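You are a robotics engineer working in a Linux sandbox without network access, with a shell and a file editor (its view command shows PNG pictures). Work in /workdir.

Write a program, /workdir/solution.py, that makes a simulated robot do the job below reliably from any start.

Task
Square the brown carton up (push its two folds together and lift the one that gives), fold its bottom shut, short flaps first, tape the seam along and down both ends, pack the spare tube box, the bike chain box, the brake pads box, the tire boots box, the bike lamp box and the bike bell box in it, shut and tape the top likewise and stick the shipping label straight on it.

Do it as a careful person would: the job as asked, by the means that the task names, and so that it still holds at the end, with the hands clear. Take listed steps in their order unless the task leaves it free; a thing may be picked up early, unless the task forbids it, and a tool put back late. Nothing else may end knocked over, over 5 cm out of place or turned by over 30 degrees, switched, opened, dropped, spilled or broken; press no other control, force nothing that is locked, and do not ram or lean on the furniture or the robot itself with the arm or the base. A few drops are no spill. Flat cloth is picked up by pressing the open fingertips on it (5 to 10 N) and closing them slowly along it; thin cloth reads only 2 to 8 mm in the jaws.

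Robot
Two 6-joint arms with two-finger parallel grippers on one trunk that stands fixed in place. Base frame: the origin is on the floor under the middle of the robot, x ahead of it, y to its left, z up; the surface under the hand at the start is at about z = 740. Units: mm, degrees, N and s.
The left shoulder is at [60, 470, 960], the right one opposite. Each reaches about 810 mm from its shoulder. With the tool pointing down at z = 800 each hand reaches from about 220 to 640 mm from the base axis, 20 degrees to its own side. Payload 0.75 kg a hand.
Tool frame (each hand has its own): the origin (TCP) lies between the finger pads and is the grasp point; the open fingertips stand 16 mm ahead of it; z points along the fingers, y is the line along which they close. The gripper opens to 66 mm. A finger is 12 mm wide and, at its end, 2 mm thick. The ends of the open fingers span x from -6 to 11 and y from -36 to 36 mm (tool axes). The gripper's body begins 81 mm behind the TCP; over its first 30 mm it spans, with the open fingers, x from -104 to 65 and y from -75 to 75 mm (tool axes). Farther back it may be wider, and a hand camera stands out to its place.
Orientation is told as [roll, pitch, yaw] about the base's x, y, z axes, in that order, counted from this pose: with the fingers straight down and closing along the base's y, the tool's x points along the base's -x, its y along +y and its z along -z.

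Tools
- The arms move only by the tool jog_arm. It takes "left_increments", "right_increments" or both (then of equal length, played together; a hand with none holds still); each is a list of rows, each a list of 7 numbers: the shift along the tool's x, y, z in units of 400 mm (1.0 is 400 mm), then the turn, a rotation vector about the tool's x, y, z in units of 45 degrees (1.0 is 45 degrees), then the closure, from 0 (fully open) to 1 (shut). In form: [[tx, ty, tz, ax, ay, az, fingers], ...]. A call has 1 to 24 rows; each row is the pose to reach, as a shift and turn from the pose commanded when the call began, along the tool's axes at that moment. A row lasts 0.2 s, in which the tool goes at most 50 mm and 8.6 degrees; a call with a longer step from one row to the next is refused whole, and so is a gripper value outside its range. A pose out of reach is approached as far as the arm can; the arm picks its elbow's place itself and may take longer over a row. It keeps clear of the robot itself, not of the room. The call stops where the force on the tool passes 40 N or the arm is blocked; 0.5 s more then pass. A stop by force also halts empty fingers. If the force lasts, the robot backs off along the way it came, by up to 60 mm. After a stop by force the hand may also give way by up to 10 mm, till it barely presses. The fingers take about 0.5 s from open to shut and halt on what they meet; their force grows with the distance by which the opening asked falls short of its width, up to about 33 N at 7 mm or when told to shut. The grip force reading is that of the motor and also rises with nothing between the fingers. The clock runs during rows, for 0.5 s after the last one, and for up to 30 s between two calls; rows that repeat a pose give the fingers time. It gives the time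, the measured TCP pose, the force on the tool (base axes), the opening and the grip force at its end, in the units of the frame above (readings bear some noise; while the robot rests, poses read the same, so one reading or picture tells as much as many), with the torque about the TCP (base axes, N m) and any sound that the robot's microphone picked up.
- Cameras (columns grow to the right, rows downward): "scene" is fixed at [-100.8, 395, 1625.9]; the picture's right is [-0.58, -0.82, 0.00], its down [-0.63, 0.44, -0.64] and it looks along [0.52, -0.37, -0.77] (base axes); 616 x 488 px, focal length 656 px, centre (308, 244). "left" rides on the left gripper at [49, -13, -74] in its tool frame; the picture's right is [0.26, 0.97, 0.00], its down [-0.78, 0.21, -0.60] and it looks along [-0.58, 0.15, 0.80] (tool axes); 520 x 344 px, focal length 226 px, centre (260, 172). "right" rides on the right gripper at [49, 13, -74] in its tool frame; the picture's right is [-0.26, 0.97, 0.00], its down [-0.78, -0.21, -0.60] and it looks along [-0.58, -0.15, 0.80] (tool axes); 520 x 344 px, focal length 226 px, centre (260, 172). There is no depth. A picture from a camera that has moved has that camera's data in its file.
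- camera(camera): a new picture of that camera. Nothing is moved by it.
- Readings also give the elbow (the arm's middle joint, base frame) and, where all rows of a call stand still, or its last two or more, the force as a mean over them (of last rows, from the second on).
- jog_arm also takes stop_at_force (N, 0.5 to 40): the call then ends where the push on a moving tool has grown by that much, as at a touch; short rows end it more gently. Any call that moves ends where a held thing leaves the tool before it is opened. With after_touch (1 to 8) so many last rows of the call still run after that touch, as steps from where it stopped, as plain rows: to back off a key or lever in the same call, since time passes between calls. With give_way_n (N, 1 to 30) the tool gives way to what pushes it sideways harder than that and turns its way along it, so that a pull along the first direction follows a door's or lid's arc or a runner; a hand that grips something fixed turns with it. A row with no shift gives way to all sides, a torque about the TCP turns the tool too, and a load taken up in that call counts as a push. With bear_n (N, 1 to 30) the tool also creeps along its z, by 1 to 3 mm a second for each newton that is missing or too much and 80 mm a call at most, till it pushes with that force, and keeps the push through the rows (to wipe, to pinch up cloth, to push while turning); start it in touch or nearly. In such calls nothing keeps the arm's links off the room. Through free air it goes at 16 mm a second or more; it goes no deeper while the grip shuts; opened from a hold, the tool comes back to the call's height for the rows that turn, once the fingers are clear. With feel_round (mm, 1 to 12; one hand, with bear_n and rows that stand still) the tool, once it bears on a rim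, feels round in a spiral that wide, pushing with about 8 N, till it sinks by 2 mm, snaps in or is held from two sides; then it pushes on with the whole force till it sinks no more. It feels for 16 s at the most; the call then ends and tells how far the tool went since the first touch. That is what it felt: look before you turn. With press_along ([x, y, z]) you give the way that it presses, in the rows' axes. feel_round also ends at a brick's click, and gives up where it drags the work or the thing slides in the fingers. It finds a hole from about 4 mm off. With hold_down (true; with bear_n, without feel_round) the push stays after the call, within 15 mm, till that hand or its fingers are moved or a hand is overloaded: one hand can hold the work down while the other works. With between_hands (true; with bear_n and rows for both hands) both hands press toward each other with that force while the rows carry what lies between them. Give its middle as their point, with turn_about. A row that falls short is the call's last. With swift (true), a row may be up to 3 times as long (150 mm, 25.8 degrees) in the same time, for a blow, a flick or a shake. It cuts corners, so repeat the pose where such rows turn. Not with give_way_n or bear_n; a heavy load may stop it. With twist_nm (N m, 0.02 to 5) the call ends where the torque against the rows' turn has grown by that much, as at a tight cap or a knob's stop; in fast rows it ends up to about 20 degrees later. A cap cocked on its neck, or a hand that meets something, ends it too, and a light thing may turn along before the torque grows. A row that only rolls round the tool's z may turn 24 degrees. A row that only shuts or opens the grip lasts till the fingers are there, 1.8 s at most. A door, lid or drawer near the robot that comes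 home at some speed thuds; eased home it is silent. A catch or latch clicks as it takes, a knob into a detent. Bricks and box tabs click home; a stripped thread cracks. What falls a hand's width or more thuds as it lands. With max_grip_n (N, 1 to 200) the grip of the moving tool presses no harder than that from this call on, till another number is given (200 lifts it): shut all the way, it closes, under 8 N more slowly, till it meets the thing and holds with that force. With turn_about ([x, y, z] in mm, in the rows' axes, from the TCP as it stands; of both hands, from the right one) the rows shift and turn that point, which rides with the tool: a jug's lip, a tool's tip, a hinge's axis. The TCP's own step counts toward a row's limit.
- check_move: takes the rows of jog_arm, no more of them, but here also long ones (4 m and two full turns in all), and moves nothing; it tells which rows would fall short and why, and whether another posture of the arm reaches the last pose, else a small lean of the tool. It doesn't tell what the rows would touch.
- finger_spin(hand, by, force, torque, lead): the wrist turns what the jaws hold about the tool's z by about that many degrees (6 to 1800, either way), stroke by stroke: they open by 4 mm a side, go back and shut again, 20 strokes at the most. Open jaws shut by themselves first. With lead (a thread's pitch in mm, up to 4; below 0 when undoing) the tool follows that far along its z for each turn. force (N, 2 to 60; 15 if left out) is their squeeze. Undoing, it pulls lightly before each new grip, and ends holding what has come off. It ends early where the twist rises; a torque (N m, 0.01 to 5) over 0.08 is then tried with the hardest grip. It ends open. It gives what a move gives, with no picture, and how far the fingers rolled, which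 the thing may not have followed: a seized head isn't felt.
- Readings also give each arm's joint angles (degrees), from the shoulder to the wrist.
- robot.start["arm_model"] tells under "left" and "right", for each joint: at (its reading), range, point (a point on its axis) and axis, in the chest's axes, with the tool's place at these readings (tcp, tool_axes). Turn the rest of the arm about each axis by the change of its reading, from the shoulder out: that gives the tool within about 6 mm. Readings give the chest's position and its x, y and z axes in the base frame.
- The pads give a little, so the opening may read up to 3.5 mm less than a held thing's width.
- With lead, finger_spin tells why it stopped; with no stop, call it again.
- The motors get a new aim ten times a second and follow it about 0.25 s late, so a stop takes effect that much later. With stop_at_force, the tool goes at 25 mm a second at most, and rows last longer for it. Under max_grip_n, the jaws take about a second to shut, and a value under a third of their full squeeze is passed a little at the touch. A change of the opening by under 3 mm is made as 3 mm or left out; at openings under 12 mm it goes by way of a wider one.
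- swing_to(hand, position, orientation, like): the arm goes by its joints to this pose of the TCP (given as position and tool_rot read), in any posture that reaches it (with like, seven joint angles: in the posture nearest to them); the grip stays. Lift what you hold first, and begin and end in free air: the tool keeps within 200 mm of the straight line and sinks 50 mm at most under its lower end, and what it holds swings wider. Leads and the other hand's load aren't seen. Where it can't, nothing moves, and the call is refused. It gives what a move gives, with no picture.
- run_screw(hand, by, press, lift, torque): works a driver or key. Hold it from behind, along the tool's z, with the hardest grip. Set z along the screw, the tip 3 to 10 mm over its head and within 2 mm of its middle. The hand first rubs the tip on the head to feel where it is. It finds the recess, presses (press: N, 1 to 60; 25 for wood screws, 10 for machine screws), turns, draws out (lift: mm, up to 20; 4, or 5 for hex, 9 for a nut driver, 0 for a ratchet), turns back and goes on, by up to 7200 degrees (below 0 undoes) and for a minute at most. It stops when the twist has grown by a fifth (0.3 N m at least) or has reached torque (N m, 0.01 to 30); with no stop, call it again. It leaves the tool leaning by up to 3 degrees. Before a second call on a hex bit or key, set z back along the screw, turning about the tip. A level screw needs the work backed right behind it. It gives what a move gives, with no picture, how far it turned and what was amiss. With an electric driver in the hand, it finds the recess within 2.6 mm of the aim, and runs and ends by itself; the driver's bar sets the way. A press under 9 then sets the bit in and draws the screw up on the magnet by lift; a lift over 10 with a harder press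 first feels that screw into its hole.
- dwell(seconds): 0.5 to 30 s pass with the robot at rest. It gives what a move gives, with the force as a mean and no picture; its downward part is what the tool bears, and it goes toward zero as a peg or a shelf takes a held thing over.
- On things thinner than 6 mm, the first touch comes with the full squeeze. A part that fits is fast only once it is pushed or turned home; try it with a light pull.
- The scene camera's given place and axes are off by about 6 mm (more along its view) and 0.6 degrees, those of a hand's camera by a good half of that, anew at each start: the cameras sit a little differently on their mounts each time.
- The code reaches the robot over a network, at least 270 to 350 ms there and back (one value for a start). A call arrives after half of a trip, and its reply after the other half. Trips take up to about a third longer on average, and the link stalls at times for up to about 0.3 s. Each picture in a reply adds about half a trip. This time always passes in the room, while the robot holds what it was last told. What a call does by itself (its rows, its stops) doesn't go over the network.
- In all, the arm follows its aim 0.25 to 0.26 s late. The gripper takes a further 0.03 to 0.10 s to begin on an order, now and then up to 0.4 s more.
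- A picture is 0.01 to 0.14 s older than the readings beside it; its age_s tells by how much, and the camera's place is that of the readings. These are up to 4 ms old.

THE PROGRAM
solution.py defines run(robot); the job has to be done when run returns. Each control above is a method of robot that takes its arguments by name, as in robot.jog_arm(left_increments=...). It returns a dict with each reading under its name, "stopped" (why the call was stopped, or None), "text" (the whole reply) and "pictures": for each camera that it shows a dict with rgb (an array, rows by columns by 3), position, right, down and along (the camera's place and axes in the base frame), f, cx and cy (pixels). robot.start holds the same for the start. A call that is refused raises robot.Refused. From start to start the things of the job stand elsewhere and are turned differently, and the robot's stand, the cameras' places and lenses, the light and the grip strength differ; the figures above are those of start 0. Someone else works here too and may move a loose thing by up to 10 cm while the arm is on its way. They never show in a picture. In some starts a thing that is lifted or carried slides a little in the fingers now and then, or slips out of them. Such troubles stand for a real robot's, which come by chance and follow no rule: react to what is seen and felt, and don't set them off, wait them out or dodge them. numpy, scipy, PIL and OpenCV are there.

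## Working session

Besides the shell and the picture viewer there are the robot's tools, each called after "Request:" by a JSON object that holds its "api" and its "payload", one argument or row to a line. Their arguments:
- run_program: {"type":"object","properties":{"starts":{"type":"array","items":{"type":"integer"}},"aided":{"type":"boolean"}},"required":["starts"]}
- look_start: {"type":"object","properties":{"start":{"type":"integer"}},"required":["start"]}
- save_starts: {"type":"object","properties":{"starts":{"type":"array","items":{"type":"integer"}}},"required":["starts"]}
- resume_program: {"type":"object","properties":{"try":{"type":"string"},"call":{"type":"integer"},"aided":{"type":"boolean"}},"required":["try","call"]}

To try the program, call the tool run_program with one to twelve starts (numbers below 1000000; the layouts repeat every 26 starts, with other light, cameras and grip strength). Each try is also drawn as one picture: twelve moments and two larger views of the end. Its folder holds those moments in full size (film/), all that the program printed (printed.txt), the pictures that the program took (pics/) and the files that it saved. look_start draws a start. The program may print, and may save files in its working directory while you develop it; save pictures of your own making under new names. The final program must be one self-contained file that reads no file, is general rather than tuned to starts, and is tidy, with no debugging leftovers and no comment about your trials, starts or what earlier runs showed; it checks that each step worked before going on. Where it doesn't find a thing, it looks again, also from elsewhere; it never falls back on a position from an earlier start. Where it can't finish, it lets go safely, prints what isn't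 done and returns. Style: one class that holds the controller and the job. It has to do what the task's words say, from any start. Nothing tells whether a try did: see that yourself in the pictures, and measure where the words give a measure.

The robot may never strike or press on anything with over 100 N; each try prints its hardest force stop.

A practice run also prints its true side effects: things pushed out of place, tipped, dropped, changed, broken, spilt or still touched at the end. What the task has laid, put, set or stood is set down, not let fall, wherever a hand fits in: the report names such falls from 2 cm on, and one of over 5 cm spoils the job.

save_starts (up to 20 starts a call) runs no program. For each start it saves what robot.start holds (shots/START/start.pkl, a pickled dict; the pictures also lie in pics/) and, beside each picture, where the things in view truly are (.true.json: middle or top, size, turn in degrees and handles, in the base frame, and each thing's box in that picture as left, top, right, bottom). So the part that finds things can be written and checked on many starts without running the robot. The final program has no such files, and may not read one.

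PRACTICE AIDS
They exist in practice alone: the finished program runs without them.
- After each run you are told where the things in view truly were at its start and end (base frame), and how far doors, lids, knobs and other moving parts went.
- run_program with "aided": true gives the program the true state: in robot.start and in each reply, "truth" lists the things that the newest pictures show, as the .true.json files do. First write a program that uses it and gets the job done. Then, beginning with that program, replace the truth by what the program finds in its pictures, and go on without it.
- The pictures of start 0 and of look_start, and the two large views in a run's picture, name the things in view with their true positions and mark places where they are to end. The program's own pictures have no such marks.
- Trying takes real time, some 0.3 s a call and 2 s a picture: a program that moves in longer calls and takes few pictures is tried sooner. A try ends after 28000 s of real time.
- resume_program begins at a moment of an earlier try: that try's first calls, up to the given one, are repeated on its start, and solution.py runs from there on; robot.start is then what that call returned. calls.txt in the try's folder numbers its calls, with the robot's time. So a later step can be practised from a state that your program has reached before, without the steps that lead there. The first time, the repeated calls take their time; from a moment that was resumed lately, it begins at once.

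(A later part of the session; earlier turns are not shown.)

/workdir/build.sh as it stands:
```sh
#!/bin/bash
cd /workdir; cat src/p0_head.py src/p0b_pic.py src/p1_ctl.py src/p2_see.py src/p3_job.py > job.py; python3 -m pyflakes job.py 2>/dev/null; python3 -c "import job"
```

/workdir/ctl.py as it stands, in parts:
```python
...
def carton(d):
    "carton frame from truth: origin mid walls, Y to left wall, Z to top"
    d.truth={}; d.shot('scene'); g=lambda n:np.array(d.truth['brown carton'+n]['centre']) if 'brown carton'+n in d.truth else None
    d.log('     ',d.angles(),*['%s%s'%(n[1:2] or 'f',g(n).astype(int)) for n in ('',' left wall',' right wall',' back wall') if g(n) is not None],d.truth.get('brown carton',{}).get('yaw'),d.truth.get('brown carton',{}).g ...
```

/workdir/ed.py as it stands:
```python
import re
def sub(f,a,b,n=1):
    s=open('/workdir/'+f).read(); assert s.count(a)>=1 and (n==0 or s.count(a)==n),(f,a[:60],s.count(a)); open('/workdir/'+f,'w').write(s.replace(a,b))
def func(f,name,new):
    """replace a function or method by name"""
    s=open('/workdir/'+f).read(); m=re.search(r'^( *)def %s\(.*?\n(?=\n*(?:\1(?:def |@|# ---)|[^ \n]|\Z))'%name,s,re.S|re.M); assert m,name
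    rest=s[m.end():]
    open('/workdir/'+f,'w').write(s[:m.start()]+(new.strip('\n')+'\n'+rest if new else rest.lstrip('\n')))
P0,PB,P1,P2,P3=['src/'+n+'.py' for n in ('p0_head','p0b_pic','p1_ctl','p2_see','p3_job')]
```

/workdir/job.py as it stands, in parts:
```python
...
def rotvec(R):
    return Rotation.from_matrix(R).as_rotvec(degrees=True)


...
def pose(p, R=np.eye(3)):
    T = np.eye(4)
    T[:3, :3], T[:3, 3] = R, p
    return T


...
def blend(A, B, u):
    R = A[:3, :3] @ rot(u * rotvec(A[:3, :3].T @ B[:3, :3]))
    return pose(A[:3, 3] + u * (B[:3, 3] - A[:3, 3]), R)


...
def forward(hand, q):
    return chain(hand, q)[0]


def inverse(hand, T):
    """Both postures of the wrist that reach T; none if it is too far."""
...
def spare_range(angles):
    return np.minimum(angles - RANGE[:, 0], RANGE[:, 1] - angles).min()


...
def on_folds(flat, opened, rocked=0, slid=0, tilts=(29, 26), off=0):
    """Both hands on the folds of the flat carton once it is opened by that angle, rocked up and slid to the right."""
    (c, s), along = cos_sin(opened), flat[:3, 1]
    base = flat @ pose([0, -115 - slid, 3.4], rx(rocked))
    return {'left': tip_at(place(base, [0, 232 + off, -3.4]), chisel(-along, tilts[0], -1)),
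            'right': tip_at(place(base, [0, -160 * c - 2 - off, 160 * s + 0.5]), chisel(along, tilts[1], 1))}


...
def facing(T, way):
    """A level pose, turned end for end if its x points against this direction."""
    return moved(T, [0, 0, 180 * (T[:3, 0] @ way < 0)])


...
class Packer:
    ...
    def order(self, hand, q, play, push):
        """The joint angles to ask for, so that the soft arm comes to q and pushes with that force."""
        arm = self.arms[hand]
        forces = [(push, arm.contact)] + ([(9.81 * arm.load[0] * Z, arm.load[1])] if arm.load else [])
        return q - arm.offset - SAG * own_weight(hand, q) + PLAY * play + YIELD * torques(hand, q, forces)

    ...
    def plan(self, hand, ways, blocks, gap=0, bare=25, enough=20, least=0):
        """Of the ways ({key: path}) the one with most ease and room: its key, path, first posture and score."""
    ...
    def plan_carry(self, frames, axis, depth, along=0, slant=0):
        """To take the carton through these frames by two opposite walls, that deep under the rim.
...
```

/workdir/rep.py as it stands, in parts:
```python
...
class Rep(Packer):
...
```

```bash
cd /workdir && cat > /tmp/e1.py <<'E'
from ed import *
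func(P3,'plan_slide','''
    def plan_slide(self, goal):
        """The longest part of the way to the goal that one easy grip can do."""
        goal, best, most = facing(goal, self.carton[:3, 0]), None, -20
        grips = ((40, 0), (15, 0), (15, 25), (15, -25), (15, 50), (15, -50))
        for (depth, slant), part, along, axis in itertools.product(grips, (1, 0.7, 0.45), (0, 30, -30, 55, -55), (X, Y)):
            frames = [blend(self.carton, goal, u) for u in np.linspace(0, part, 6)]
            if most < 6 - abs(slant) / 10 and abs(along) + abs(slant) < 56 and abs((frames[3][:3, :3] @ axis)[1]) > 0.45:
                with contextlib.suppress(RuntimeError):
                    plans = self.plan_carry(frames, axis, depth, along, slant)
                    score = min(plan.score for plan in plans.values())
                    best, most = (plans, score) if score > most else (best, most)
        if best is None:
            raise RuntimeError('the hands find no grip to slide the carton')
        return best
''')
E
PYTHONPATH=. python3 /tmp/e1.py && ./build.sh; for s in 0 17; do echo start $s; awk '/== square/{p=1} /== shut1/{p=0} p' runs/078_start$s/log.txt | grep -vE '^#[0-9]+ (bend|set_grip)' | tail -n +22 | cut -c1-170 | head -75; done
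```

```text
start 0
#109 push_folds l[393 96 741]e[1 -2 1]F[-1 15 2] r[384 -293 757]e[1 2 0]F[2 -12 -7]
#110 squeeze l[393 96 741]e[1 -2 1]F[-2 19 3] r[385 -293 750]e[1 3 1]F[-3 -18 6]
#111 push_folds l[393 96 741]e[1 -3 1]F[-2 21 2] r[385 -292 758]e[1 2 0]F[3 -17 -6]
#112 push_folds l[393 96 741]e[1 -2 1]F[-2 19 1] r[384 -288 785]e[1 3 2]F[0 -16 -3]
#113 squeeze l[393 96 741]e[1 -2 1]F[-4 11 2] r[384 -279 812]e[1 2 0]F[0 -8 -7]
#114 squeeze l[392 97 741]e[0 -2 1]F[-5 10 2] r[384 -248 856]e[0 1 -1]F[0 -4 -3]
#115 squeeze l[395 86 741]e[3 2 1]F[-6 11 6] r[385 -229 881]e[0 1 -1]F[1 -2 -5]
#116 squeeze l[392 58 741]e[1 0 1]F[-6 10 3] r[384 -215 899]e[-1 1 0]F[6 0 0]
#117 squeeze l[392 30 741]e[2 1 1]F[-8 11 7] r[385 -216 903]e[0 3 0]F[-1 -1 5]
#118 squeeze l[392 21 741]e[2 2 1]F[-7 8 4] r[384 -208 905]e[-1 2 1]F[-1 -3 6]
#119 squeeze l[387 15 772]e[-3 -2 -1]F[8 -7 -9] r[385 -222 904]e[0 2 1]F[2 0 5]
#120 squeeze l[389 15 813]e[-1 -3 1]F[8 -7 -7] r[385 -225 904]e[0 2 2]F[1 -1 8]
#121 squeeze l[396 15 835]e[6 6 -3]F[0 6 -6] r[390 -223 904]e[5 -3 1]F[-6 -7 5]
#122 squeeze l[406 12 855]e[16 17 -8]F[0 12 -6] r[395 -223 904]e[9 -12 2]F[-6 -11 6]
#123 squeeze l[403 -7 877]e[14 12 -7]F[0 6 -7] r[392 -209 899]e[6 -9 -3]F[-6 -8 1]
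#124 squeeze l[399 -19 889]e[9 9 -7]F[1 7 -1] r[391 -200 899]e[5 -8 -3]F[-6 -10 2]
#126 squeeze l[391 5 848]e[1 2 -1]F[1 -1 2] r[388 -187 901]e[2 -1 -1]F[-4 -3 2]
#127 squeeze l[390 23 794]e[-1 -1 2]F[2 -2 3] r[387 -185 901]e[1 1 -2]F[-2 -1 -1]
#128 squeeze l[390 29 757]e[0 1 1]F[-7 6 5] r[386 -187 902]e[0 2 -1]F[3 2 -4]
#129 squeeze l[391 29 741]e[1 0 1]F[-6 6 6] r[385 -204 906]e[0 1 2]F[7 4 -3]
#130 squeeze l[391 29 741]e[1 0 1]F[-5 4 4] r[386 -244 908]e[1 2 9]F[4 2 6]
#131 push_folds l[390 58 839]e[-1 0 -1]F[8 -7 -6] r[384 -272 938]e[0 -1 0]F[0 1 -6]
   fit locate<see_flat 0 0.24 [-11.5 -42.2   2.3]
   fit locate<see_flat 1 0.22 [16.2  0.6  0.2]
   fit locate<see_flat 2 0.09 [-16.5 -31.7   4.9]
   fit locate<see_flat 3 0.08 [22.   4.9  8.6]
   fit locate<see_flat 0 0.57 [-11.4 -46.7   2.6]
   fit match_card<see_flat card 0.71 [ 0.4  1.1  0.1 -3.8]
  carton [ 375.8 -133.6  740. ] from expected [-12.  -45.3] 2.8
  true brown carton off [-1.3  0.7] -1.4 z 742.0 tilt 0
  opened 84.2 kbf=0 ktf=0 kw=96 fbf=0 ftf=0 lbf=0 ltf=0 lw=83 rbf=0 rtf=0 rw=83
SAVED square call 140 t 382 real 463
== tip
   fit carton_stays<approach stays 0.40 [ -0.7   4.  114. ]
   fit locate<match_carton 0 0.50 [-0.8  6.4 -1. ]
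   fit locate<match_carton 1 0.50 [-9.1  3.4 -1.9]
   fit locate<match_carton 2 0.35 [-24.4  -2.   -2.9]
   fit locate<match_carton 3 0.11 [-36.8  -2.9  -4. ]
   fit match_card<match_carton card 0.79 [-0.1 -6.   0.3 -5.5  1.   0.2  2.8  0. ]
  carton [ 324.4 -142.   823. ] from expected [-1.1  1. ] -0.7
  true kbf=0 ktf=0 kw=96 fbf=0 rbf=0 rtf=0 rw=83 off [-0.1 -1.3 -1.2  0.3] 3.8 | seen skew -5.5 [1.  0.2 2.8 0. ]
  plans carry<stand_up {'left': ((-75, 1), 6), 'right': ((75, -1), 20)}
#160 squeeze l[372 -21 821]e[-1 0 -1]F[-5 6 3] r[376 -261 823]e[-1 0 -2]F[-3 -2 1]
#161 squeeze l[373 -23 822]e[-1 -2 0]F[-4 14 3] r[377 -260 823]e[0 1 -2]F[-2 -12 1]
#162 squeeze l[369 25 911]e[-19 -20 5]F[-10 7 1] r[381 -174 913]e[-13 22 5]F[-9 -4 1]
#163 squeeze l[379 65 911]e[-17 -20 5]F[-12 7 2] r[390 -130 927]e[-13 26 20]F[-6 -1 16]
TROUBLE 163 the carton is not between the hands ['stand_up', 'carry', 'squeeze']
  see 164 trouble kbf=0 ktf=4 kw=80 fbf=0 lbf=0 ltf=0 lw=99 rbf=0 rtf=2 rw=99 off [-8.7 43.   4.1  0.1] 10.9
#165 retreat l[397 83 911]e[0 -1 4]F[-9 4 4] r[405 -149 927]e[2 7 21]F[-4 -1 19]
   fit locate<match_carton 0 0.53 [-3.7 28.5  5.6]
   fit locate<match_carton 1 0.51 [ -5.4 -11.2  -3.3]
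   fit locate<match_carton 2 0.22 [-70.1  -1.9   1.3]
   fit locate<match_carton 3 0.37 [-30.8   1.3  -2.6]
   fit match_card<match_carton card 0.75 [-0.4 -6.2  0.2 -6.1  1.6  0.1  2.1  0.8]
  carton [ 321.3 -124.8  823. ] from expected [-3.1 17.2] 5.8
  true kbf=0 ktf=1 kw=97 fbf=0 lbf=0 ltf=0 lw=83 rbf=0 rtf=1 rw=83 off [ 0.3 -1.  -0.7 -0. ] 3.7 | seen skew -6.1 [2.6 0.1 4.8 0.8]
   fit carton_stays<approach stays 0.51 [  1.1  -4.3 101. ]
  plans carry<stand_up {'left': ((-75, -1), 5), 'right': ((60, -1), 20)}
#187 squeeze l[358 1 820]e[0 1 -1]F[-4 7 3] r[384 -238 822]e[-1 0 -3]F[1 -1 -6]
#188 squeeze l[357 -2 821]e[-1 -2 0]F[-2 14 4] r[385 -237 823]e[0 1 -2]F[0 -12 1]
#189 squeeze l[361 36 911]e[-14 -16 6]F[-10 6 1] r[389 -163 912]e[-15 23 4]F[-8 -4 2]
#190 squeeze l[371 66 912]e[-13 -17 5]F[-10 5 2] r[397 -129 915]e[-18 26 8]F[-11 -5 5]
TROUBLE 190 the carton is not between the hands ['stand_up', 'carry', 'squeeze']
  see 191 trouble kbf=0 ktf=1 kw=83 lbf=0 ltf=0 lw=96 rbf=0 rtf=1 rw=96 off [-15.1  60.2   4.5   0.3] 13.1
#192 retreat l[385 81 909]e[0 -1 3]F[-4 1 3] r[415 -150 915]e[-1 5 9]F[-8 -3 8]
   fit locate<match_carton 0 0.51 [-9.5 45.   5.5]
   fit locate<match_carton 1 0.28 [ -5.1   3.5 -10.4]
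   fit locate<match_carton 2 0.28 [-30.2   6.3  -8.1]
   fit locate<match_carton 3 0.28 [-30.2   6.3  -8.1]
   fit match_card<match_carton card 0.75 [-1.2  4.6 -0.6 -4.6  0.4 -0.4 -0.8  0. ]
  carton [310.9 -79.6 823. ] from expected [-10.4  45.2] 4.9
  true kbf=0 ktf=1 kw=95 lbf=0 ltf=0 lw=84 rbf=0 rtf=1 rw=84 off [ 1.1 -1.8 -0.5  0.5] 2.7 | seen skew -4.6 [ 3.1 -0.3  4.1  0.8]
   fit carton_stays<approach stays 0.59 [ 1.2 -3.  82. ]
  plans carry<stand_up {'left': ((-90, -1), 5), 'right': ((45, -1), 18)}
#217 squeeze l[336 49 820]e[0 2 -2]F[-4 6 3] r[384 -188 822]e[-1 -1 -2]F[-4 -4 0]
start 17
#110 push_folds l[479 143 739]e[1 -1 -1]F[-5 16 3] r[466 -248 757]e[1 1 -1]F[3 -12 -7]
#111 squeeze l[478 143 739]e[0 -1 -1]F[-9 23 3] r[468 -249 751]e[2 1 1]F[-6 -21 4]
#112 push_folds l[478 143 740]e[0 -1 0]F[-9 23 3] r[465 -248 758]e[0 1 0]F[2 -16 -7]
#113 push_folds l[479 143 740]e[1 -1 0]F[-6 21 3] r[466 -244 784]e[1 1 1]F[-1 -18 -4]
#114 squeeze l[480 143 740]e[2 -1 0]F[-3 10 2] r[464 -235 810]e[-1 0 -2]F[0 -8 -4]
#115 squeeze l[480 143 741]e[2 -1 1]F[-8 10 2] r[466 -203 856]e[0 0 -1]F[1 -6 -2]
#116 squeeze l[479 130 741]e[1 0 1]F[-8 8 1] r[467 -183 882]e[0 2 0]F[2 0 -4]
#117 squeeze l[479 104 741]e[2 -1 1]F[-8 7 2] r[467 -169 899]e[-1 2 1]F[9 2 -1]
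#118 squeeze l[475 72 744]e[0 -3 3]F[-6 4 3] r[466 -170 906]e[-1 4 3]F[6 2 0]
#119 squeeze l[473 64 741]e[-2 0 1]F[-8 7 3] r[466 -161 904]e[-2 3 0]F[0 -3 4]
#120 squeeze l[472 61 770]e[-3 -1 -3]F[10 -6 -9] r[466 -174 904]e[-1 4 0]F[8 2 0]
#121 squeeze l[471 60 808]e[-4 -4 -4]F[10 -5 -8] r[467 -179 903]e[-1 3 2]F[1 0 5]
#122 squeeze l[473 53 834]e[-2 -1 -5]F[1 0 -7] r[467 -171 904]e[-1 3 1]F[-8 -5 3]
#123 squeeze l[473 38 860]e[-2 -3 -3]F[-1 1 -7] r[468 -164 904]e[0 2 1]F[-8 -5 3]
#124 squeeze l[472 26 879]e[-2 -2 -5]F[1 0 -7] r[467 -151 904]e[-1 3 1]F[-8 -4 4]
#125 squeeze l[474 20 889]e[0 3 -7]F[1 2 -8] r[469 -147 903]e[1 -1 1]F[-8 -7 4]
#127 squeeze l[476 51 848]e[2 3 -1]F[2 0 2] r[470 -140 904]e[1 0 2]F[-9 -3 2]
#128 squeeze l[477 71 792]e[2 2 0]F[1 0 2] r[471 -140 904]e[2 0 1]F[-6 -4 2]
#129 squeeze l[477 74 757]e[2 0 0]F[-8 6 4] r[470 -142 902]e[1 1 0]F[7 3 -2]
#130 squeeze l[478 75 741]e[2 0 1]F[-9 4 5] r[468 -160 904]e[0 0 0]F[10 4 -4]
#131 squeeze l[478 75 740]e[2 0 0]F[-3 2 4] r[466 -201 902]e[-1 0 3]F[9 3 0]
#132 push_folds l[477 105 839]e[0 0 -1]F[9 -5 -5] r[465 -226 937]e[-1 0 -1]F[0 1 -6]
   fit locate<see_flat 0 0.30 [  0.3 -17.4  -0.4]
   fit locate<see_flat 1 0.31 [11.7  3.1 -2.6]
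   fit locate<see_flat 2 0.09 [ 85.9  -1.5 -17. ]
   fit locate<see_flat 3 0.07 [ 4.1 34.5 14.1]
   fit locate<see_flat 0 0.57 [  0.4 -21.2  -0.9]
   fit match_card<see_flat card 0.77 [-0.1  1.4  0.7 -6.7]
  carton [471.4 -62.5 740. ] from expected [ -0.4 -19.8] -0.2
  true brown carton off [ 0.5 -1.7] 0.1 z 742.0 tilt 0
  opened 81.3 kbf=0 ktf=0 kw=99 ftf=0 lbf=0 ltf=0 lw=80 rbf=0 rtf=0 rw=80
SAVED square call 141 t 403 real 469
== tip
   fit carton_stays<approach stays 0.42 [-0.1  1.  81. ]
  plans carry<stand_up {'left': ((-60, 1), 13), 'right': ((60, 1), 15)}
#150 squeeze l[476 46 820]e[1 0 0]F[-6 6 4] r[466 -195 824]e[-1 0 -1]F[-6 -4 3]
#151 squeeze l[476 45 820]e[1 0 -1]F[-3 15 5] r[467 -195 824]e[0 0 -1]F[-6 -14 3]
#152 squeeze l[421 46 915]e[-18 -24 9]F[-10 7 3] r[422 -150 912]e[-13 21 4]F[-9 -4 0]
#153 squeeze l[400 61 914]e[-19 -24 7]F[-13 6 3] r[402 -136 912]e[-13 21 5]F[-10 -4 2]
TROUBLE 153 the carton is not between the hands ['stand_up', 'carry', 'squeeze']
  see 154 trouble kbf=0 kw=95 lbf=0 ltf=0 lw=85 rbf=0 rtf=0 rw=85 off [-31.5  50.5  -9.1   0.7] 9.2
#155 retreat l[422 83 911]e[2 -1 4]F[-2 2 2] r[417 -156 910]e[1 0 3]F[-10 -3 2]
   fit locate<match_carton 0 0.51 [-41.7  51.   -2.6]
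   fit locate<match_carton 1 0.33 [-40.  -13.5   5.9]
   fit locate<match_carton 2 0.33 [-36.9 -24.7   2.7]
   fit locate<match_carton 3 0.33 [-36.9 -24.7   2.7]
   fit match_card<match_carton card 0.80 [-0.5  3.7 -0.1 -5.5  0.6  0.7  0.6  1.2]
  carton [378.6 -15.6 823. ] from expected [-41.9  57.2] -2.7
  true kbf=0 ktf=0 kw=96 fbf=1 lbf=0 ltf=0 lw=83 rbf=0 rtf=0 rw=83 off [ 1. -4. -0. -0.] 3.5 | seen skew -5.5 [0.6 0.7 0.6 1.2]
   fit carton_stays<approach stays 0.57 [ 0.4 -5.9 87. ]
  plans carry<stand_up {'left': ((-60, 1), 12), 'right': ((60, 1), 8)}
#180 squeeze l[438 100 820]e[-1 0 -2]F[-6 6 4] r[418 -140 824]e[-1 0 0]F[-6 -5 4]
#181 squeeze l[437 99 820]e[-1 0 -2]F[-5 16 3] r[419 -139 823]e[0 0 -1]F[-6 -15 4]
#182 squeeze l[428 89 904]e[-2 0 -1]F[-10 17 0] r[411 -149 906]e[-2 1 -1]F[-11 -14 1]
#183 squeeze l[424 83 908]e[-2 0 1]F[-14 18 2] r[406 -155 907]e[-3 0 0]F[-13 -13 1]
#184 squeeze l[427 84 871]e[0 0 1]F[-13 18 5] r[408 -155 871]e[-1 1 1]F[-7 -13 6]
#185 squeeze l[429 84 870]e[3 0 0]F[-16 7 3] r[410 -156 871]e[1 0 0]F[-5 -2 4]
#186 squeeze l[433 115 869]e[2 2 -1]F[16 -7 -7] r[405 -186 869]e[1 -1 -2]F[10 5 -7]
   fit locate<match_carton 0 0.71 [ 0.2 -0.5 -0.6]
   fit match_card<match_carton card 0.77 [-0.1  1.5 -0.  -1.5  2.2 -2.1 -0.2  2. ]
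  carton [418.2 -35.  921. ] from expected [0.2 1. ] -0.7
  true kbf=0 ktf=0 kw=91 fbf=1 lbf=0 ltf=0 lw=88 rbf=0 rtf=0 rw=88 off [ 1.8 -3.8  0.5  0.8] 0.6 | seen skew -1.5 [ 2.9 -1.4  0.5  3.2]
SAVED tip call 198 t 554 real 638
```

```bash
cd /workdir && for s in 16 33; do echo start $s; awk '/== square/{p=1} /== tip/{p=0} p' runs/078_start$s/log.txt | grep -vE '^#[0-9]+ (bend|set_grip)|fit locate' | cut -c1-170 | head -75; done; grep -h 'opened' runs/07[78]_*/log.txt | awk '{print $2}' | grep -v '^0.0' | tr '\n' ' '
```

```text
start 16
== square
   fit carton_stays<approach stays 0.47 [ 0.1  0.  55. ]
  plans make_room<square_up {'left': ((0, 10, 1), 20), 'right': ((-20, 10, -1), 20)}
#83 make_room l[338 114 750]e[-1 0 -1]F[1 -1 5] r[378 -49 753]e[-1 2 3]F[1 1 6]
#84 make_room l[339 114 749]e[-1 0 -1]F[-2 3 13] r[378 -49 753]e[-1 2 2]F[1 0 15]
#85 make_room l[404 89 750]e[-1 1 -1]F[-11 8 9] r[392 -79 753]e[1 2 2]F[4 8 6]
#86 make_room l[406 87 750]e[0 1 -1]F[-9 7 10] r[392 -83 753]e[3 2 3]F[5 11 5]
#87 make_room l[407 87 750]e[0 0 0]F[-8 7 2] r[392 -83 753]e[3 2 3]F[7 8 -2]
#88 make_room l[406 89 789]e[1 1 -1]F[1 -1 -6] r[391 -85 788]e[0 -3 -2]F[0 0 -7]
  carton [401.6  27.2 740. ] from expected [ 1.6 -0.8] 0.7
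  true brown carton off [-0.7  0.1] -0.2 z 742.0 tilt 0
  opened 0.0 kbf=0 ktf=0 kw=178 fbf=0 lbf=0 ltf=0 lw=2 rbf=0 rtf=0 rw=2
   fit carton_stays<approach stays 0.74 [  0.1   0.3 100. ]
  plans push_folds<square_up {'left': (0, 20), 'right': (0, 20)}
#104 push_folds l[410 151 760]e[-1 0 0]F[2 -1 4] r[379 -256 769]e[-1 1 -1]F[2 1 3]
#105 push_folds l[408 152 741]e[-3 0 1]F[-10 7 11] r[377 -256 747]e[-3 1 -2]F[-1 0 5]
#106 push_folds l[412 147 741]e[2 3 1]F[-7 6 6] r[380 -249 748]e[-1 0 -1]F[-5 -3 4]
#107 squeeze l[412 143 741]e[1 -1 1]F[-5 13 7] r[379 -247 748]e[-2 2 -2]F[-5 -9 2]
#108 push_folds l[412 143 741]e[1 -1 1]F[-5 13 6] r[379 -246 756]e[-2 2 -2]F[0 -8 -6]
#109 squeeze l[412 143 741]e[1 -1 1]F[-8 18 4] r[382 -246 751]e[1 3 2]F[-3 -14 6]
#110 push_folds l[412 142 741]e[1 -2 1]F[-7 18 5] r[382 -246 758]e[1 2 0]F[2 -11 -6]
#111 squeeze l[412 142 741]e[2 -2 1]F[0 21 4] r[381 -247 749]e[0 2 -1]F[-4 -21 6]
#112 push_folds l[412 142 741]e[1 -2 2]F[-1 17 4] r[380 -247 757]e[-1 2 0]F[0 -16 -7]
#113 push_folds l[412 142 741]e[1 -2 1]F[-1 18 3] r[381 -242 784]e[0 2 2]F[-2 -16 -6]
#114 squeeze l[412 142 741]e[1 -2 1]F[-3 10 1] r[380 -233 812]e[-1 1 0]F[-1 -7 -6]
#115 squeeze l[412 142 741]e[2 -2 1]F[-2 7 3] r[385 -202 857]e[1 0 0]F[1 -5 -3]
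#116 squeeze l[414 135 741]e[5 6 1]F[-7 10 6] r[385 -183 881]e[-1 1 -1]F[0 -1 -4]
#117 squeeze l[410 105 741]e[3 1 1]F[-6 7 3] r[385 -168 898]e[-1 2 0]F[8 3 -1]
#118 squeeze l[404 71 742]e[-1 -3 2]F[-6 5 4] r[385 -171 905]e[-2 2 2]F[5 0 -1]
#119 squeeze l[405 66 741]e[1 2 1]F[-5 8 5] r[385 -163 904]e[-2 1 1]F[-5 -5 6]
#120 squeeze l[401 62 769]e[-3 -1 -3]F[9 -5 -9] r[386 -175 904]e[0 2 1]F[7 2 -1]
#121 squeeze l[401 63 809]e[-3 -1 -2]F[8 -5 -9] r[387 -179 903]e[1 2 1]F[1 -1 6]
#122 squeeze l[399 55 836]e[-4 1 -2]F[0 1 -7] r[387 -172 903]e[1 1 1]F[-6 -5 3]
#123 squeeze l[400 41 862]e[-3 0 -2]F[1 1 -8] r[387 -163 904]e[0 2 1]F[-6 -5 4]
#124 squeeze l[401 27 881]e[-1 -1 -3]F[3 1 -7] r[388 -152 903]e[0 2 1]F[-7 -5 2]
#125 squeeze l[401 20 890]e[0 3 -6]F[0 3 -8] r[391 -146 903]e[2 -1 1]F[-6 -8 5]
#127 squeeze l[403 48 849]e[0 0 -1]F[2 -1 2] r[391 -139 903]e[2 1 1]F[-7 -5 3]
#128 squeeze l[405 70 791]e[0 1 -2]F[1 0 2] r[391 -138 903]e[2 1 1]F[-5 -2 2]
#129 squeeze l[406 76 756]e[0 2 0]F[-6 5 4] r[391 -140 904]e[2 2 1]F[8 4 -2]
#130 squeeze l[406 75 754]e[0 0 0]F[-2 0 -1] r[389 -144 904]e[0 0 0]F[-5 -4 3]
TROUBLE 130 a move was cut short (stopped in row 2 (left hand): the force on the tool passed its limit at 40 N (the readings are from after the stop); the command ['squar
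  see 131 trouble ktf=0 kw=81 ftf=0 lbf=0 ltf=0 lw=99 rbf=0 rtf=0 rw=99 
#132 retreat l[406 75 754]e[0 0 0]F[-2 0 1] r[389 -144 904]e[0 0 0]F[-5 -3 1]
   fit match_card<see_flat card 0.79 [-0.3 -1.5 -0.3  5.2]
  carton [394.9 -53.2 740. ] from expected [ -6.7 -80.4] -0.5
  true brown carton off [0.3 0.5] 0.3 z 742.0 tilt 0
  opened 93.2 kbf=0 ktf=0 kw=86 ftf=0 lbf=0 ltf=0 lw=99 rbf=0 rtf=0 rw=93
SAVED square call 145 t 403 real 473
start 33
== square
   fit carton_stays<approach stays 0.55 [-0.6 -0.7 53. ]
  plans make_room<square_up {'left': ((40, 10, 1), 20), 'right': ((0, 45, -1), 15)}
#87 make_room l[478 140 752]e[1 0 1]F[2 -1 3] r[503 -26 755]e[1 1 3]F[-10 -7 5]
#88 make_room l[478 141 750]e[1 0 -1]F[2 -2 9] r[504 -26 755]e[1 2 3]F[-4 -5 13]
#89 make_room l[498 81 750]e[0 2 -1]F[-12 13 11] r[472 -90 754]e[3 -1 3]F[8 6 4]
#90 make_room l[499 79 750]e[1 3 -1]F[-11 13 11] r[472 -91 754]e[7 -5 3]F[9 5 3]
#91 make_room l[499 78 750]e[1 2 -1]F[-2 3 2] r[471 -92 755]e[6 -5 3]F[6 1 -4]
#92 make_room l[495 78 787]e[-3 -1 -4]F[0 -1 -6] r[467 -88 790]e[-2 0 -1]F[6 4 -7]
  carton [489.5  19.2 740. ] from expected [ 1.5 -0.8] 1.5
  true brown carton off [-0.1  1.9] -0.1 z 742.0 tilt 0
  opened 0.0 kbf=0 ktf=0 kw=178 fbf=0 ftf=0 lbf=0 ltf=0 lw=2 rbf=0 rw=2
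   fit carton_stays<approach stays 0.66 [-0.7  2.4 47. ]
  plans push_folds<square_up {'left': (0, 19), 'right': (0, 20)}
#112 push_folds l[509 142 762]e[1 -1 2]F[0 -1 3] r[447 -263 769]e[0 0 0]F[2 0 4]
#113 push_folds l[506 142 741]e[-2 -1 1]F[-10 6 4] r[446 -263 748]e[-2 -1 -1]F[-2 -1 5]
#114 push_folds l[507 135 742]e[1 0 2]F[-11 7 5] r[449 -255 750]e[0 0 0]F[-7 -3 2]
#115 squeeze l[508 135 741]e[1 0 1]F[-8 14 4] r[450 -254 750]e[1 1 0]F[-8 -12 3]
#116 push_folds l[508 135 741]e[1 0 1]F[-8 14 5] r[450 -253 758]e[1 1 0]F[3 -8 -7]
#117 squeeze l[509 135 741]e[2 0 1]F[-4 18 5] r[451 -254 751]e[2 1 2]F[-4 -15 4]
#118 push_folds l[509 135 741]e[2 0 1]F[-5 18 3] r[449 -253 758]e[1 1 0]F[2 -13 -7]
#119 squeeze l[509 134 741]e[0 0 0]F[-1 0 0] r[451 -254 751]e[0 0 0]F[0 0 -1]
TROUBLE 119 a move was cut short (stopped in row 3 (left hand): the arm was blocked (hand on something outside); the commanded pose is now the measured one) ['square_up',
  see 120 trouble ktf=0 kw=177 ftf=0 lbf=0 ltf=0 lw=2 rbf=0 rw=2 
#121 retreat l[509 134 741]e[0 0 0]F[-4 1 1] r[451 -253 751]e[0 0 0]F[0 0 -1]
   fit match_card<see_flat card 0.19 [ 1.2 -0.6  0.1 12.3]
  carton [492.7  22.1 740. ] from expected [3.2 2.9] 0.0
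  true brown carton off [-0.2  1. ] -0.1 z 742.0 tilt 0
  opened 0.0 kbf=0 ktf=0 kw=178 ftf=0 lbf=0 ltf=0 lw=2 rbf=0 rw=2
   fit carton_stays<approach stays 0.65 [-0.6  2.5 49. ]
  plans push_folds<square_up {'left': (0, 18), 'right': (0, 20)}
#143 push_folds l[511 145 761]e[0 -1 1]F[-1 0 3] r[451 -260 769]e[0 0 -1]F[1 0 3]
#144 push_folds l[510 145 741]e[-1 0 1]F[-10 6 6] r[450 -261 748]e[-1 -1 -1]F[-2 -2 4]
#145 push_folds l[510 137 741]e[0 -1 1]F[-10 6 4] r[453 -253 749]e[1 -1 0]F[-6 -2 4]
#146 squeeze l[511 137 741]e[1 -1 1]F[0 10 2] r[454 -252 749]e[2 0 -1]F[-6 -11 3]
#147 push_folds l[511 137 741]e[1 -1 1]F[0 9 2] r[452 -252 756]e[0 0 -1]F[0 -8 -8]
#148 squeeze l[511 138 741]e[1 0 1]F[-9 21 3] r[453 -252 750]e[1 0 1]F[-8 -17 5]
#149 push_folds l[511 137 741]e[1 0 1]F[-10 21 3] r[452 -251 757]e[0 0 -1]F[-1 -13 -8]
#150 squeeze l[512 137 741]e[0 0 0]F[7 -3 1] r[454 -251 751]e[0 0 0]F[-1 -1 0]
TROUBLE 150 a move was cut short (stopped in row 3 (left hand): the arm was blocked (hand on something outside); the commanded pose is now the measured one) ['square_up',
  see 151 trouble ktf=0 kw=177 ftf=0 lbf=0 ltf=0 lw=2 rbf=0 rw=2 
#152 retreat l[512 137 741]e[0 0 0]F[3 0 2] r[455 -251 751]e[0 0 0]F[-1 0 1]
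   fit match_card<see_flat card 0.18 [-0.1 -0.4  0.2 12. ]
  carton [494.8  26.3 740. ] from expected [2.2 4.3] 0.4
  true brown carton off [-0.3  0.7] -0.5 z 742.0 tilt 0
  opened 0.0 kbf=0 ktf=0 kw=178 ftf=0 lbf=0 ltf=0 lw=2 rbf=0 rw=2
   fit carton_stays<approach stays 0.65 [-0.5  2.4 48. ]
  plans push_folds<square_up {'left': (0, 19), 'right': (0, 20)}
#174 push_folds l[513 150 762]e[1 -1 2]F[1 0 4] r[455 -256 769]e[0 0 0]F[1 0 4]
#175 push_folds l[512 150 741]e[-1 0 1]F[-8 5 5] r[454 -256 750]e[-1 0 0]F[-2 -2 3]
#176 push_folds l[512 141 741]e[1 -1 1]F[-12 6 4] r[457 -249 750]e[0 -1 0]F[-6 -2 3]
#177 squeeze l[513 141 741]e[2 -1 1]F[-2 10 3] r[459 -248 750]e[2 0 1]F[-2 -9 2]
#178 push_folds l[513 141 741]e[2 -1 1]F[-4 10 2] r[457 -248 758]e[1 0 0]F[3 -8 -8]
#179 squeeze l[513 142 741]e[2 -1 1]F[-9 20 3] r[459 -248 751]e[2 0 1]F[-7 -17 5]
#180 push_folds l[513 141 741]e[2 -1 1]F[-9 19 3] r[456 -248 757]e[0 0 -1]F[-1 -13 -8]
#181 squeeze l[513 142 741]e[2 -1 1]F[2 20 4] r[459 -248 752]e[3 0 2]F[-6 -20 4]
#182 push_folds l[513 142 741]e[2 -1 1]F[2 20 3] r[457 -247 756]e[1 0 -2]F[1 -17 -8]
#183 push_folds l[513 142 741]e[2 -1 1]F[1 19 3] r[458 -243 784]e[1 0 1]F[-3 -18 -4]
#184 squeeze l[513 141 741]e[2 -1 1]F[-4 11 1] r[458 -234 811]e[0 -1 -1]F[-1 -8 -5]
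#185 squeeze l[514 141 741]e[2 -1 1]F[-7 10 1] r[464 -202 858]e[1 0 1]F[1 -6 -3]
#186 squeeze l[511 129 741]e[2 2 1]F[-11 9 3] r[465 -182 882]e[0 1 0]F[2 -2 -4]
#187 squeeze l[507 104 742]e[1 1 2]F[-10 10 2] r[467 -169 899]e[0 1 1]F[9 2 0]
#188 squeeze l[501 72 742]e[0 -1 2]F[-12 8 4] r[465 -170 904]e[-1 3 1]F[9 2 -1]
#189 squeeze l[499 63 742]e[-1 0 2]F[-12 8 3] r[467 -162 905]e[-1 1 1]F[-6 -4 5]
#190 squeeze l[496 59 770]e[-4 -2 -2]F[9 -5 -9] r[465 -174 905]e[-1 3 1]F[8 2 -2]
#191 squeeze l[496 59 809]e[-4 -4 -3]F[13 -6 -8] r[465 -179 904]e[0 2 2]F[0 0 6]
#192 squeeze l[494 50 834]e[-4 -3 -4]F[0 0 -7] r[467 -171 905]e[0 2 2]F[-8 -4 4]
#193 squeeze l[492 37 859]e[-4 -2 -5]F[1 0 -8] r[469 -162 905]e[1 2 2]F[-7 -4 4]
#194 squeeze l[490 24 879]e[-4 -2 -5]F[1 1 -8] r[470 -152 904]e[0 2 2]F[-7 -5 4]
#195 squeeze l[493 19 888]e[0 2 -8]F[-1 4 -8] r[474 -147 904]e[3 -2 2]F[-6 -8 5]
#197 squeeze l[499 49 850]e[1 1 1]F[2 -1 2] r[473 -140 904]e[1 0 2]F[-7 -3 3]
#198 squeeze l[502 69 793]e[1 1 1]F[3 -1 3] r[473 -139 904]e[2 0 2]F[-6 -2 2]
#199 squeeze l[503 75 757]e[1 2 1]F[-11 6 4] r[473 -140 904]e[2 2 1]F[8 4 -1]
#200 squeeze l[503 73 742]e[1 0 2]F[-11 6 6] r[468 -158 905]e[0 1 1]F[8 3 -3]
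#201 squeeze l[502 73 742]e[1 0 2]F[-9 6 6] r[462 -199 898]e[-1 1 -1]F[8 4 -5]
82.4 76.4 76.6 75.9 83.2 84.7 84.1 82.0 92.1 90.7 90.3 87.2 82.3 90.6 93.4 84.2 88.4 78.5 93.2 81.3 92.2 92.8 90.8 93.5 90.8 91.1 90.8 
```

```bash
cd /workdir && cat > t47.py <<'E'
from rep import *
s=Rep()
for name,flat in (('33a',pose([489.5,19,740],rz(-8.5))),('33c',pose([494.8,26,740],rz(-8))),('17',pose([474,28,740],rz(-2))),('16',pose([401,27,740],rz(-4.5)))):
  for F in (13,15,17):
    out=[]
    for h,T in on_folds(flat,2).items():
        q=max(inverse(h,T),key=lambda q:spare_range(q[None])); O=forward(h,s.order(h,q,np.zeros(6),-SIDE[h]*F*flat[:3,1])); out.append('%s %.1f mm %.1f deg dq %s'%(h,norm(O[:3,3]-T[:3,3]),norm(rotvec(O[:3,:3].T@T[:3,:3])),s.order(h,q,np.zeros(6),-SIDE[h]*F*flat[:3,1])-q))
    print(name,F,*out)
E
python3 t47.py; for r in runs/07[78]_*; do echo $(basename $r) $(grep -h 'opened' $r/log.txt | awk '{print $2}' | grep -v '^0.0'); done | tr '\n' ';'
```

```text
33a 13 left 61.2 mm 5.2 deg dq [ 5.6 -1.5 -0.7  1.8  0.   0.1] right 36.0 mm 3.7 deg dq [ 4.  -1.3 -0.8  1.3  0.1  0.1]
33a 15 left 69.9 mm 5.9 deg dq [ 6.4 -1.5 -0.7  2.   0.   0.1] right 40.9 mm 4.2 deg dq [ 4.6 -1.3 -0.9  1.4  0.1  0.1]
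33a 17 left 78.6 mm 6.7 deg dq [ 7.3 -1.5 -0.8  2.2  0.   0.1] right 45.9 mm 4.6 deg dq [ 5.2 -1.4 -0.9  1.6  0.2  0.1]
33c 13 left 61.2 mm 5.2 deg dq [ 5.6 -1.5 -0.7  1.8  0.   0.1] right 37.7 mm 3.8 deg dq [ 4.1 -1.3 -0.8  1.3  0.1  0.1]
33c 15 left 69.9 mm 5.9 deg dq [ 6.4 -1.5 -0.7  2.   0.   0.1] right 42.8 mm 4.3 deg dq [ 4.7 -1.3 -0.9  1.5  0.1  0.1]
33c 17 left 78.6 mm 6.7 deg dq [ 7.3 -1.5 -0.8  2.2  0.   0.1] right 48.1 mm 4.7 deg dq [ 5.3 -1.4 -0.9  1.7  0.1  0.1]
17 13 left 51.2 mm 4.6 deg dq [ 4.9 -1.5 -0.8  1.5  0.   0.1] right 41.2 mm 4.0 deg dq [ 4.5 -1.2 -0.7  1.4  0.1  0.1]
17 15 left 58.3 mm 5.2 deg dq [ 5.6 -1.5 -0.9  1.7  0.   0.1] right 47.0 mm 4.5 deg dq [ 5.2 -1.3 -0.7  1.6  0.2  0.1]
17 17 left 65.4 mm 5.8 deg dq [ 6.3 -1.6 -0.9  1.9  0.   0.1] right 52.8 mm 5.1 deg dq [ 5.9 -1.3 -0.8  1.8  0.2  0.1]
16 13 left 40.8 mm 4.0 deg dq [ 4.2 -1.4 -0.8  1.3  0.1  0.1] right 27.6 mm 3.2 deg dq [ 3.4 -1.1 -0.8  1.   0.3  0.1]
16 15 left 46.4 mm 4.5 deg dq [ 4.9 -1.4 -0.9  1.5  0.2  0.1] right 31.3 mm 3.6 deg dq [ 3.9 -1.2 -0.9  1.2  0.3  0.1]
16 17 left 52.0 mm 5.0 deg dq [ 5.5 -1.5 -1.   1.6  0.2  0.1] right 35.0 mm 4.0 deg dq [ 4.5 -1.2 -0.9  1.3  0.4  0.1]
077_start1 82.4;077_start10 76.4 76.6 75.9 83.2;077_start11 84.7;077_start12 84.1;077_start13 82.0;077_start2 92.1;077_start21 90.7;077_start3 90.3;077_start4 87.2;077_start5 82.3;077_start7 90.6;077_start9 93.4;078_start0 84.2;078_start14 88.4;078_start15 78.5;078_start16 93.2;078_start17 81.3;078_start18 92.2;078_start19 92.8;078_start20 90.8;078_start22 93.5;078_start33 90.8;078_start34 91.1;078_start6 90.8;
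```

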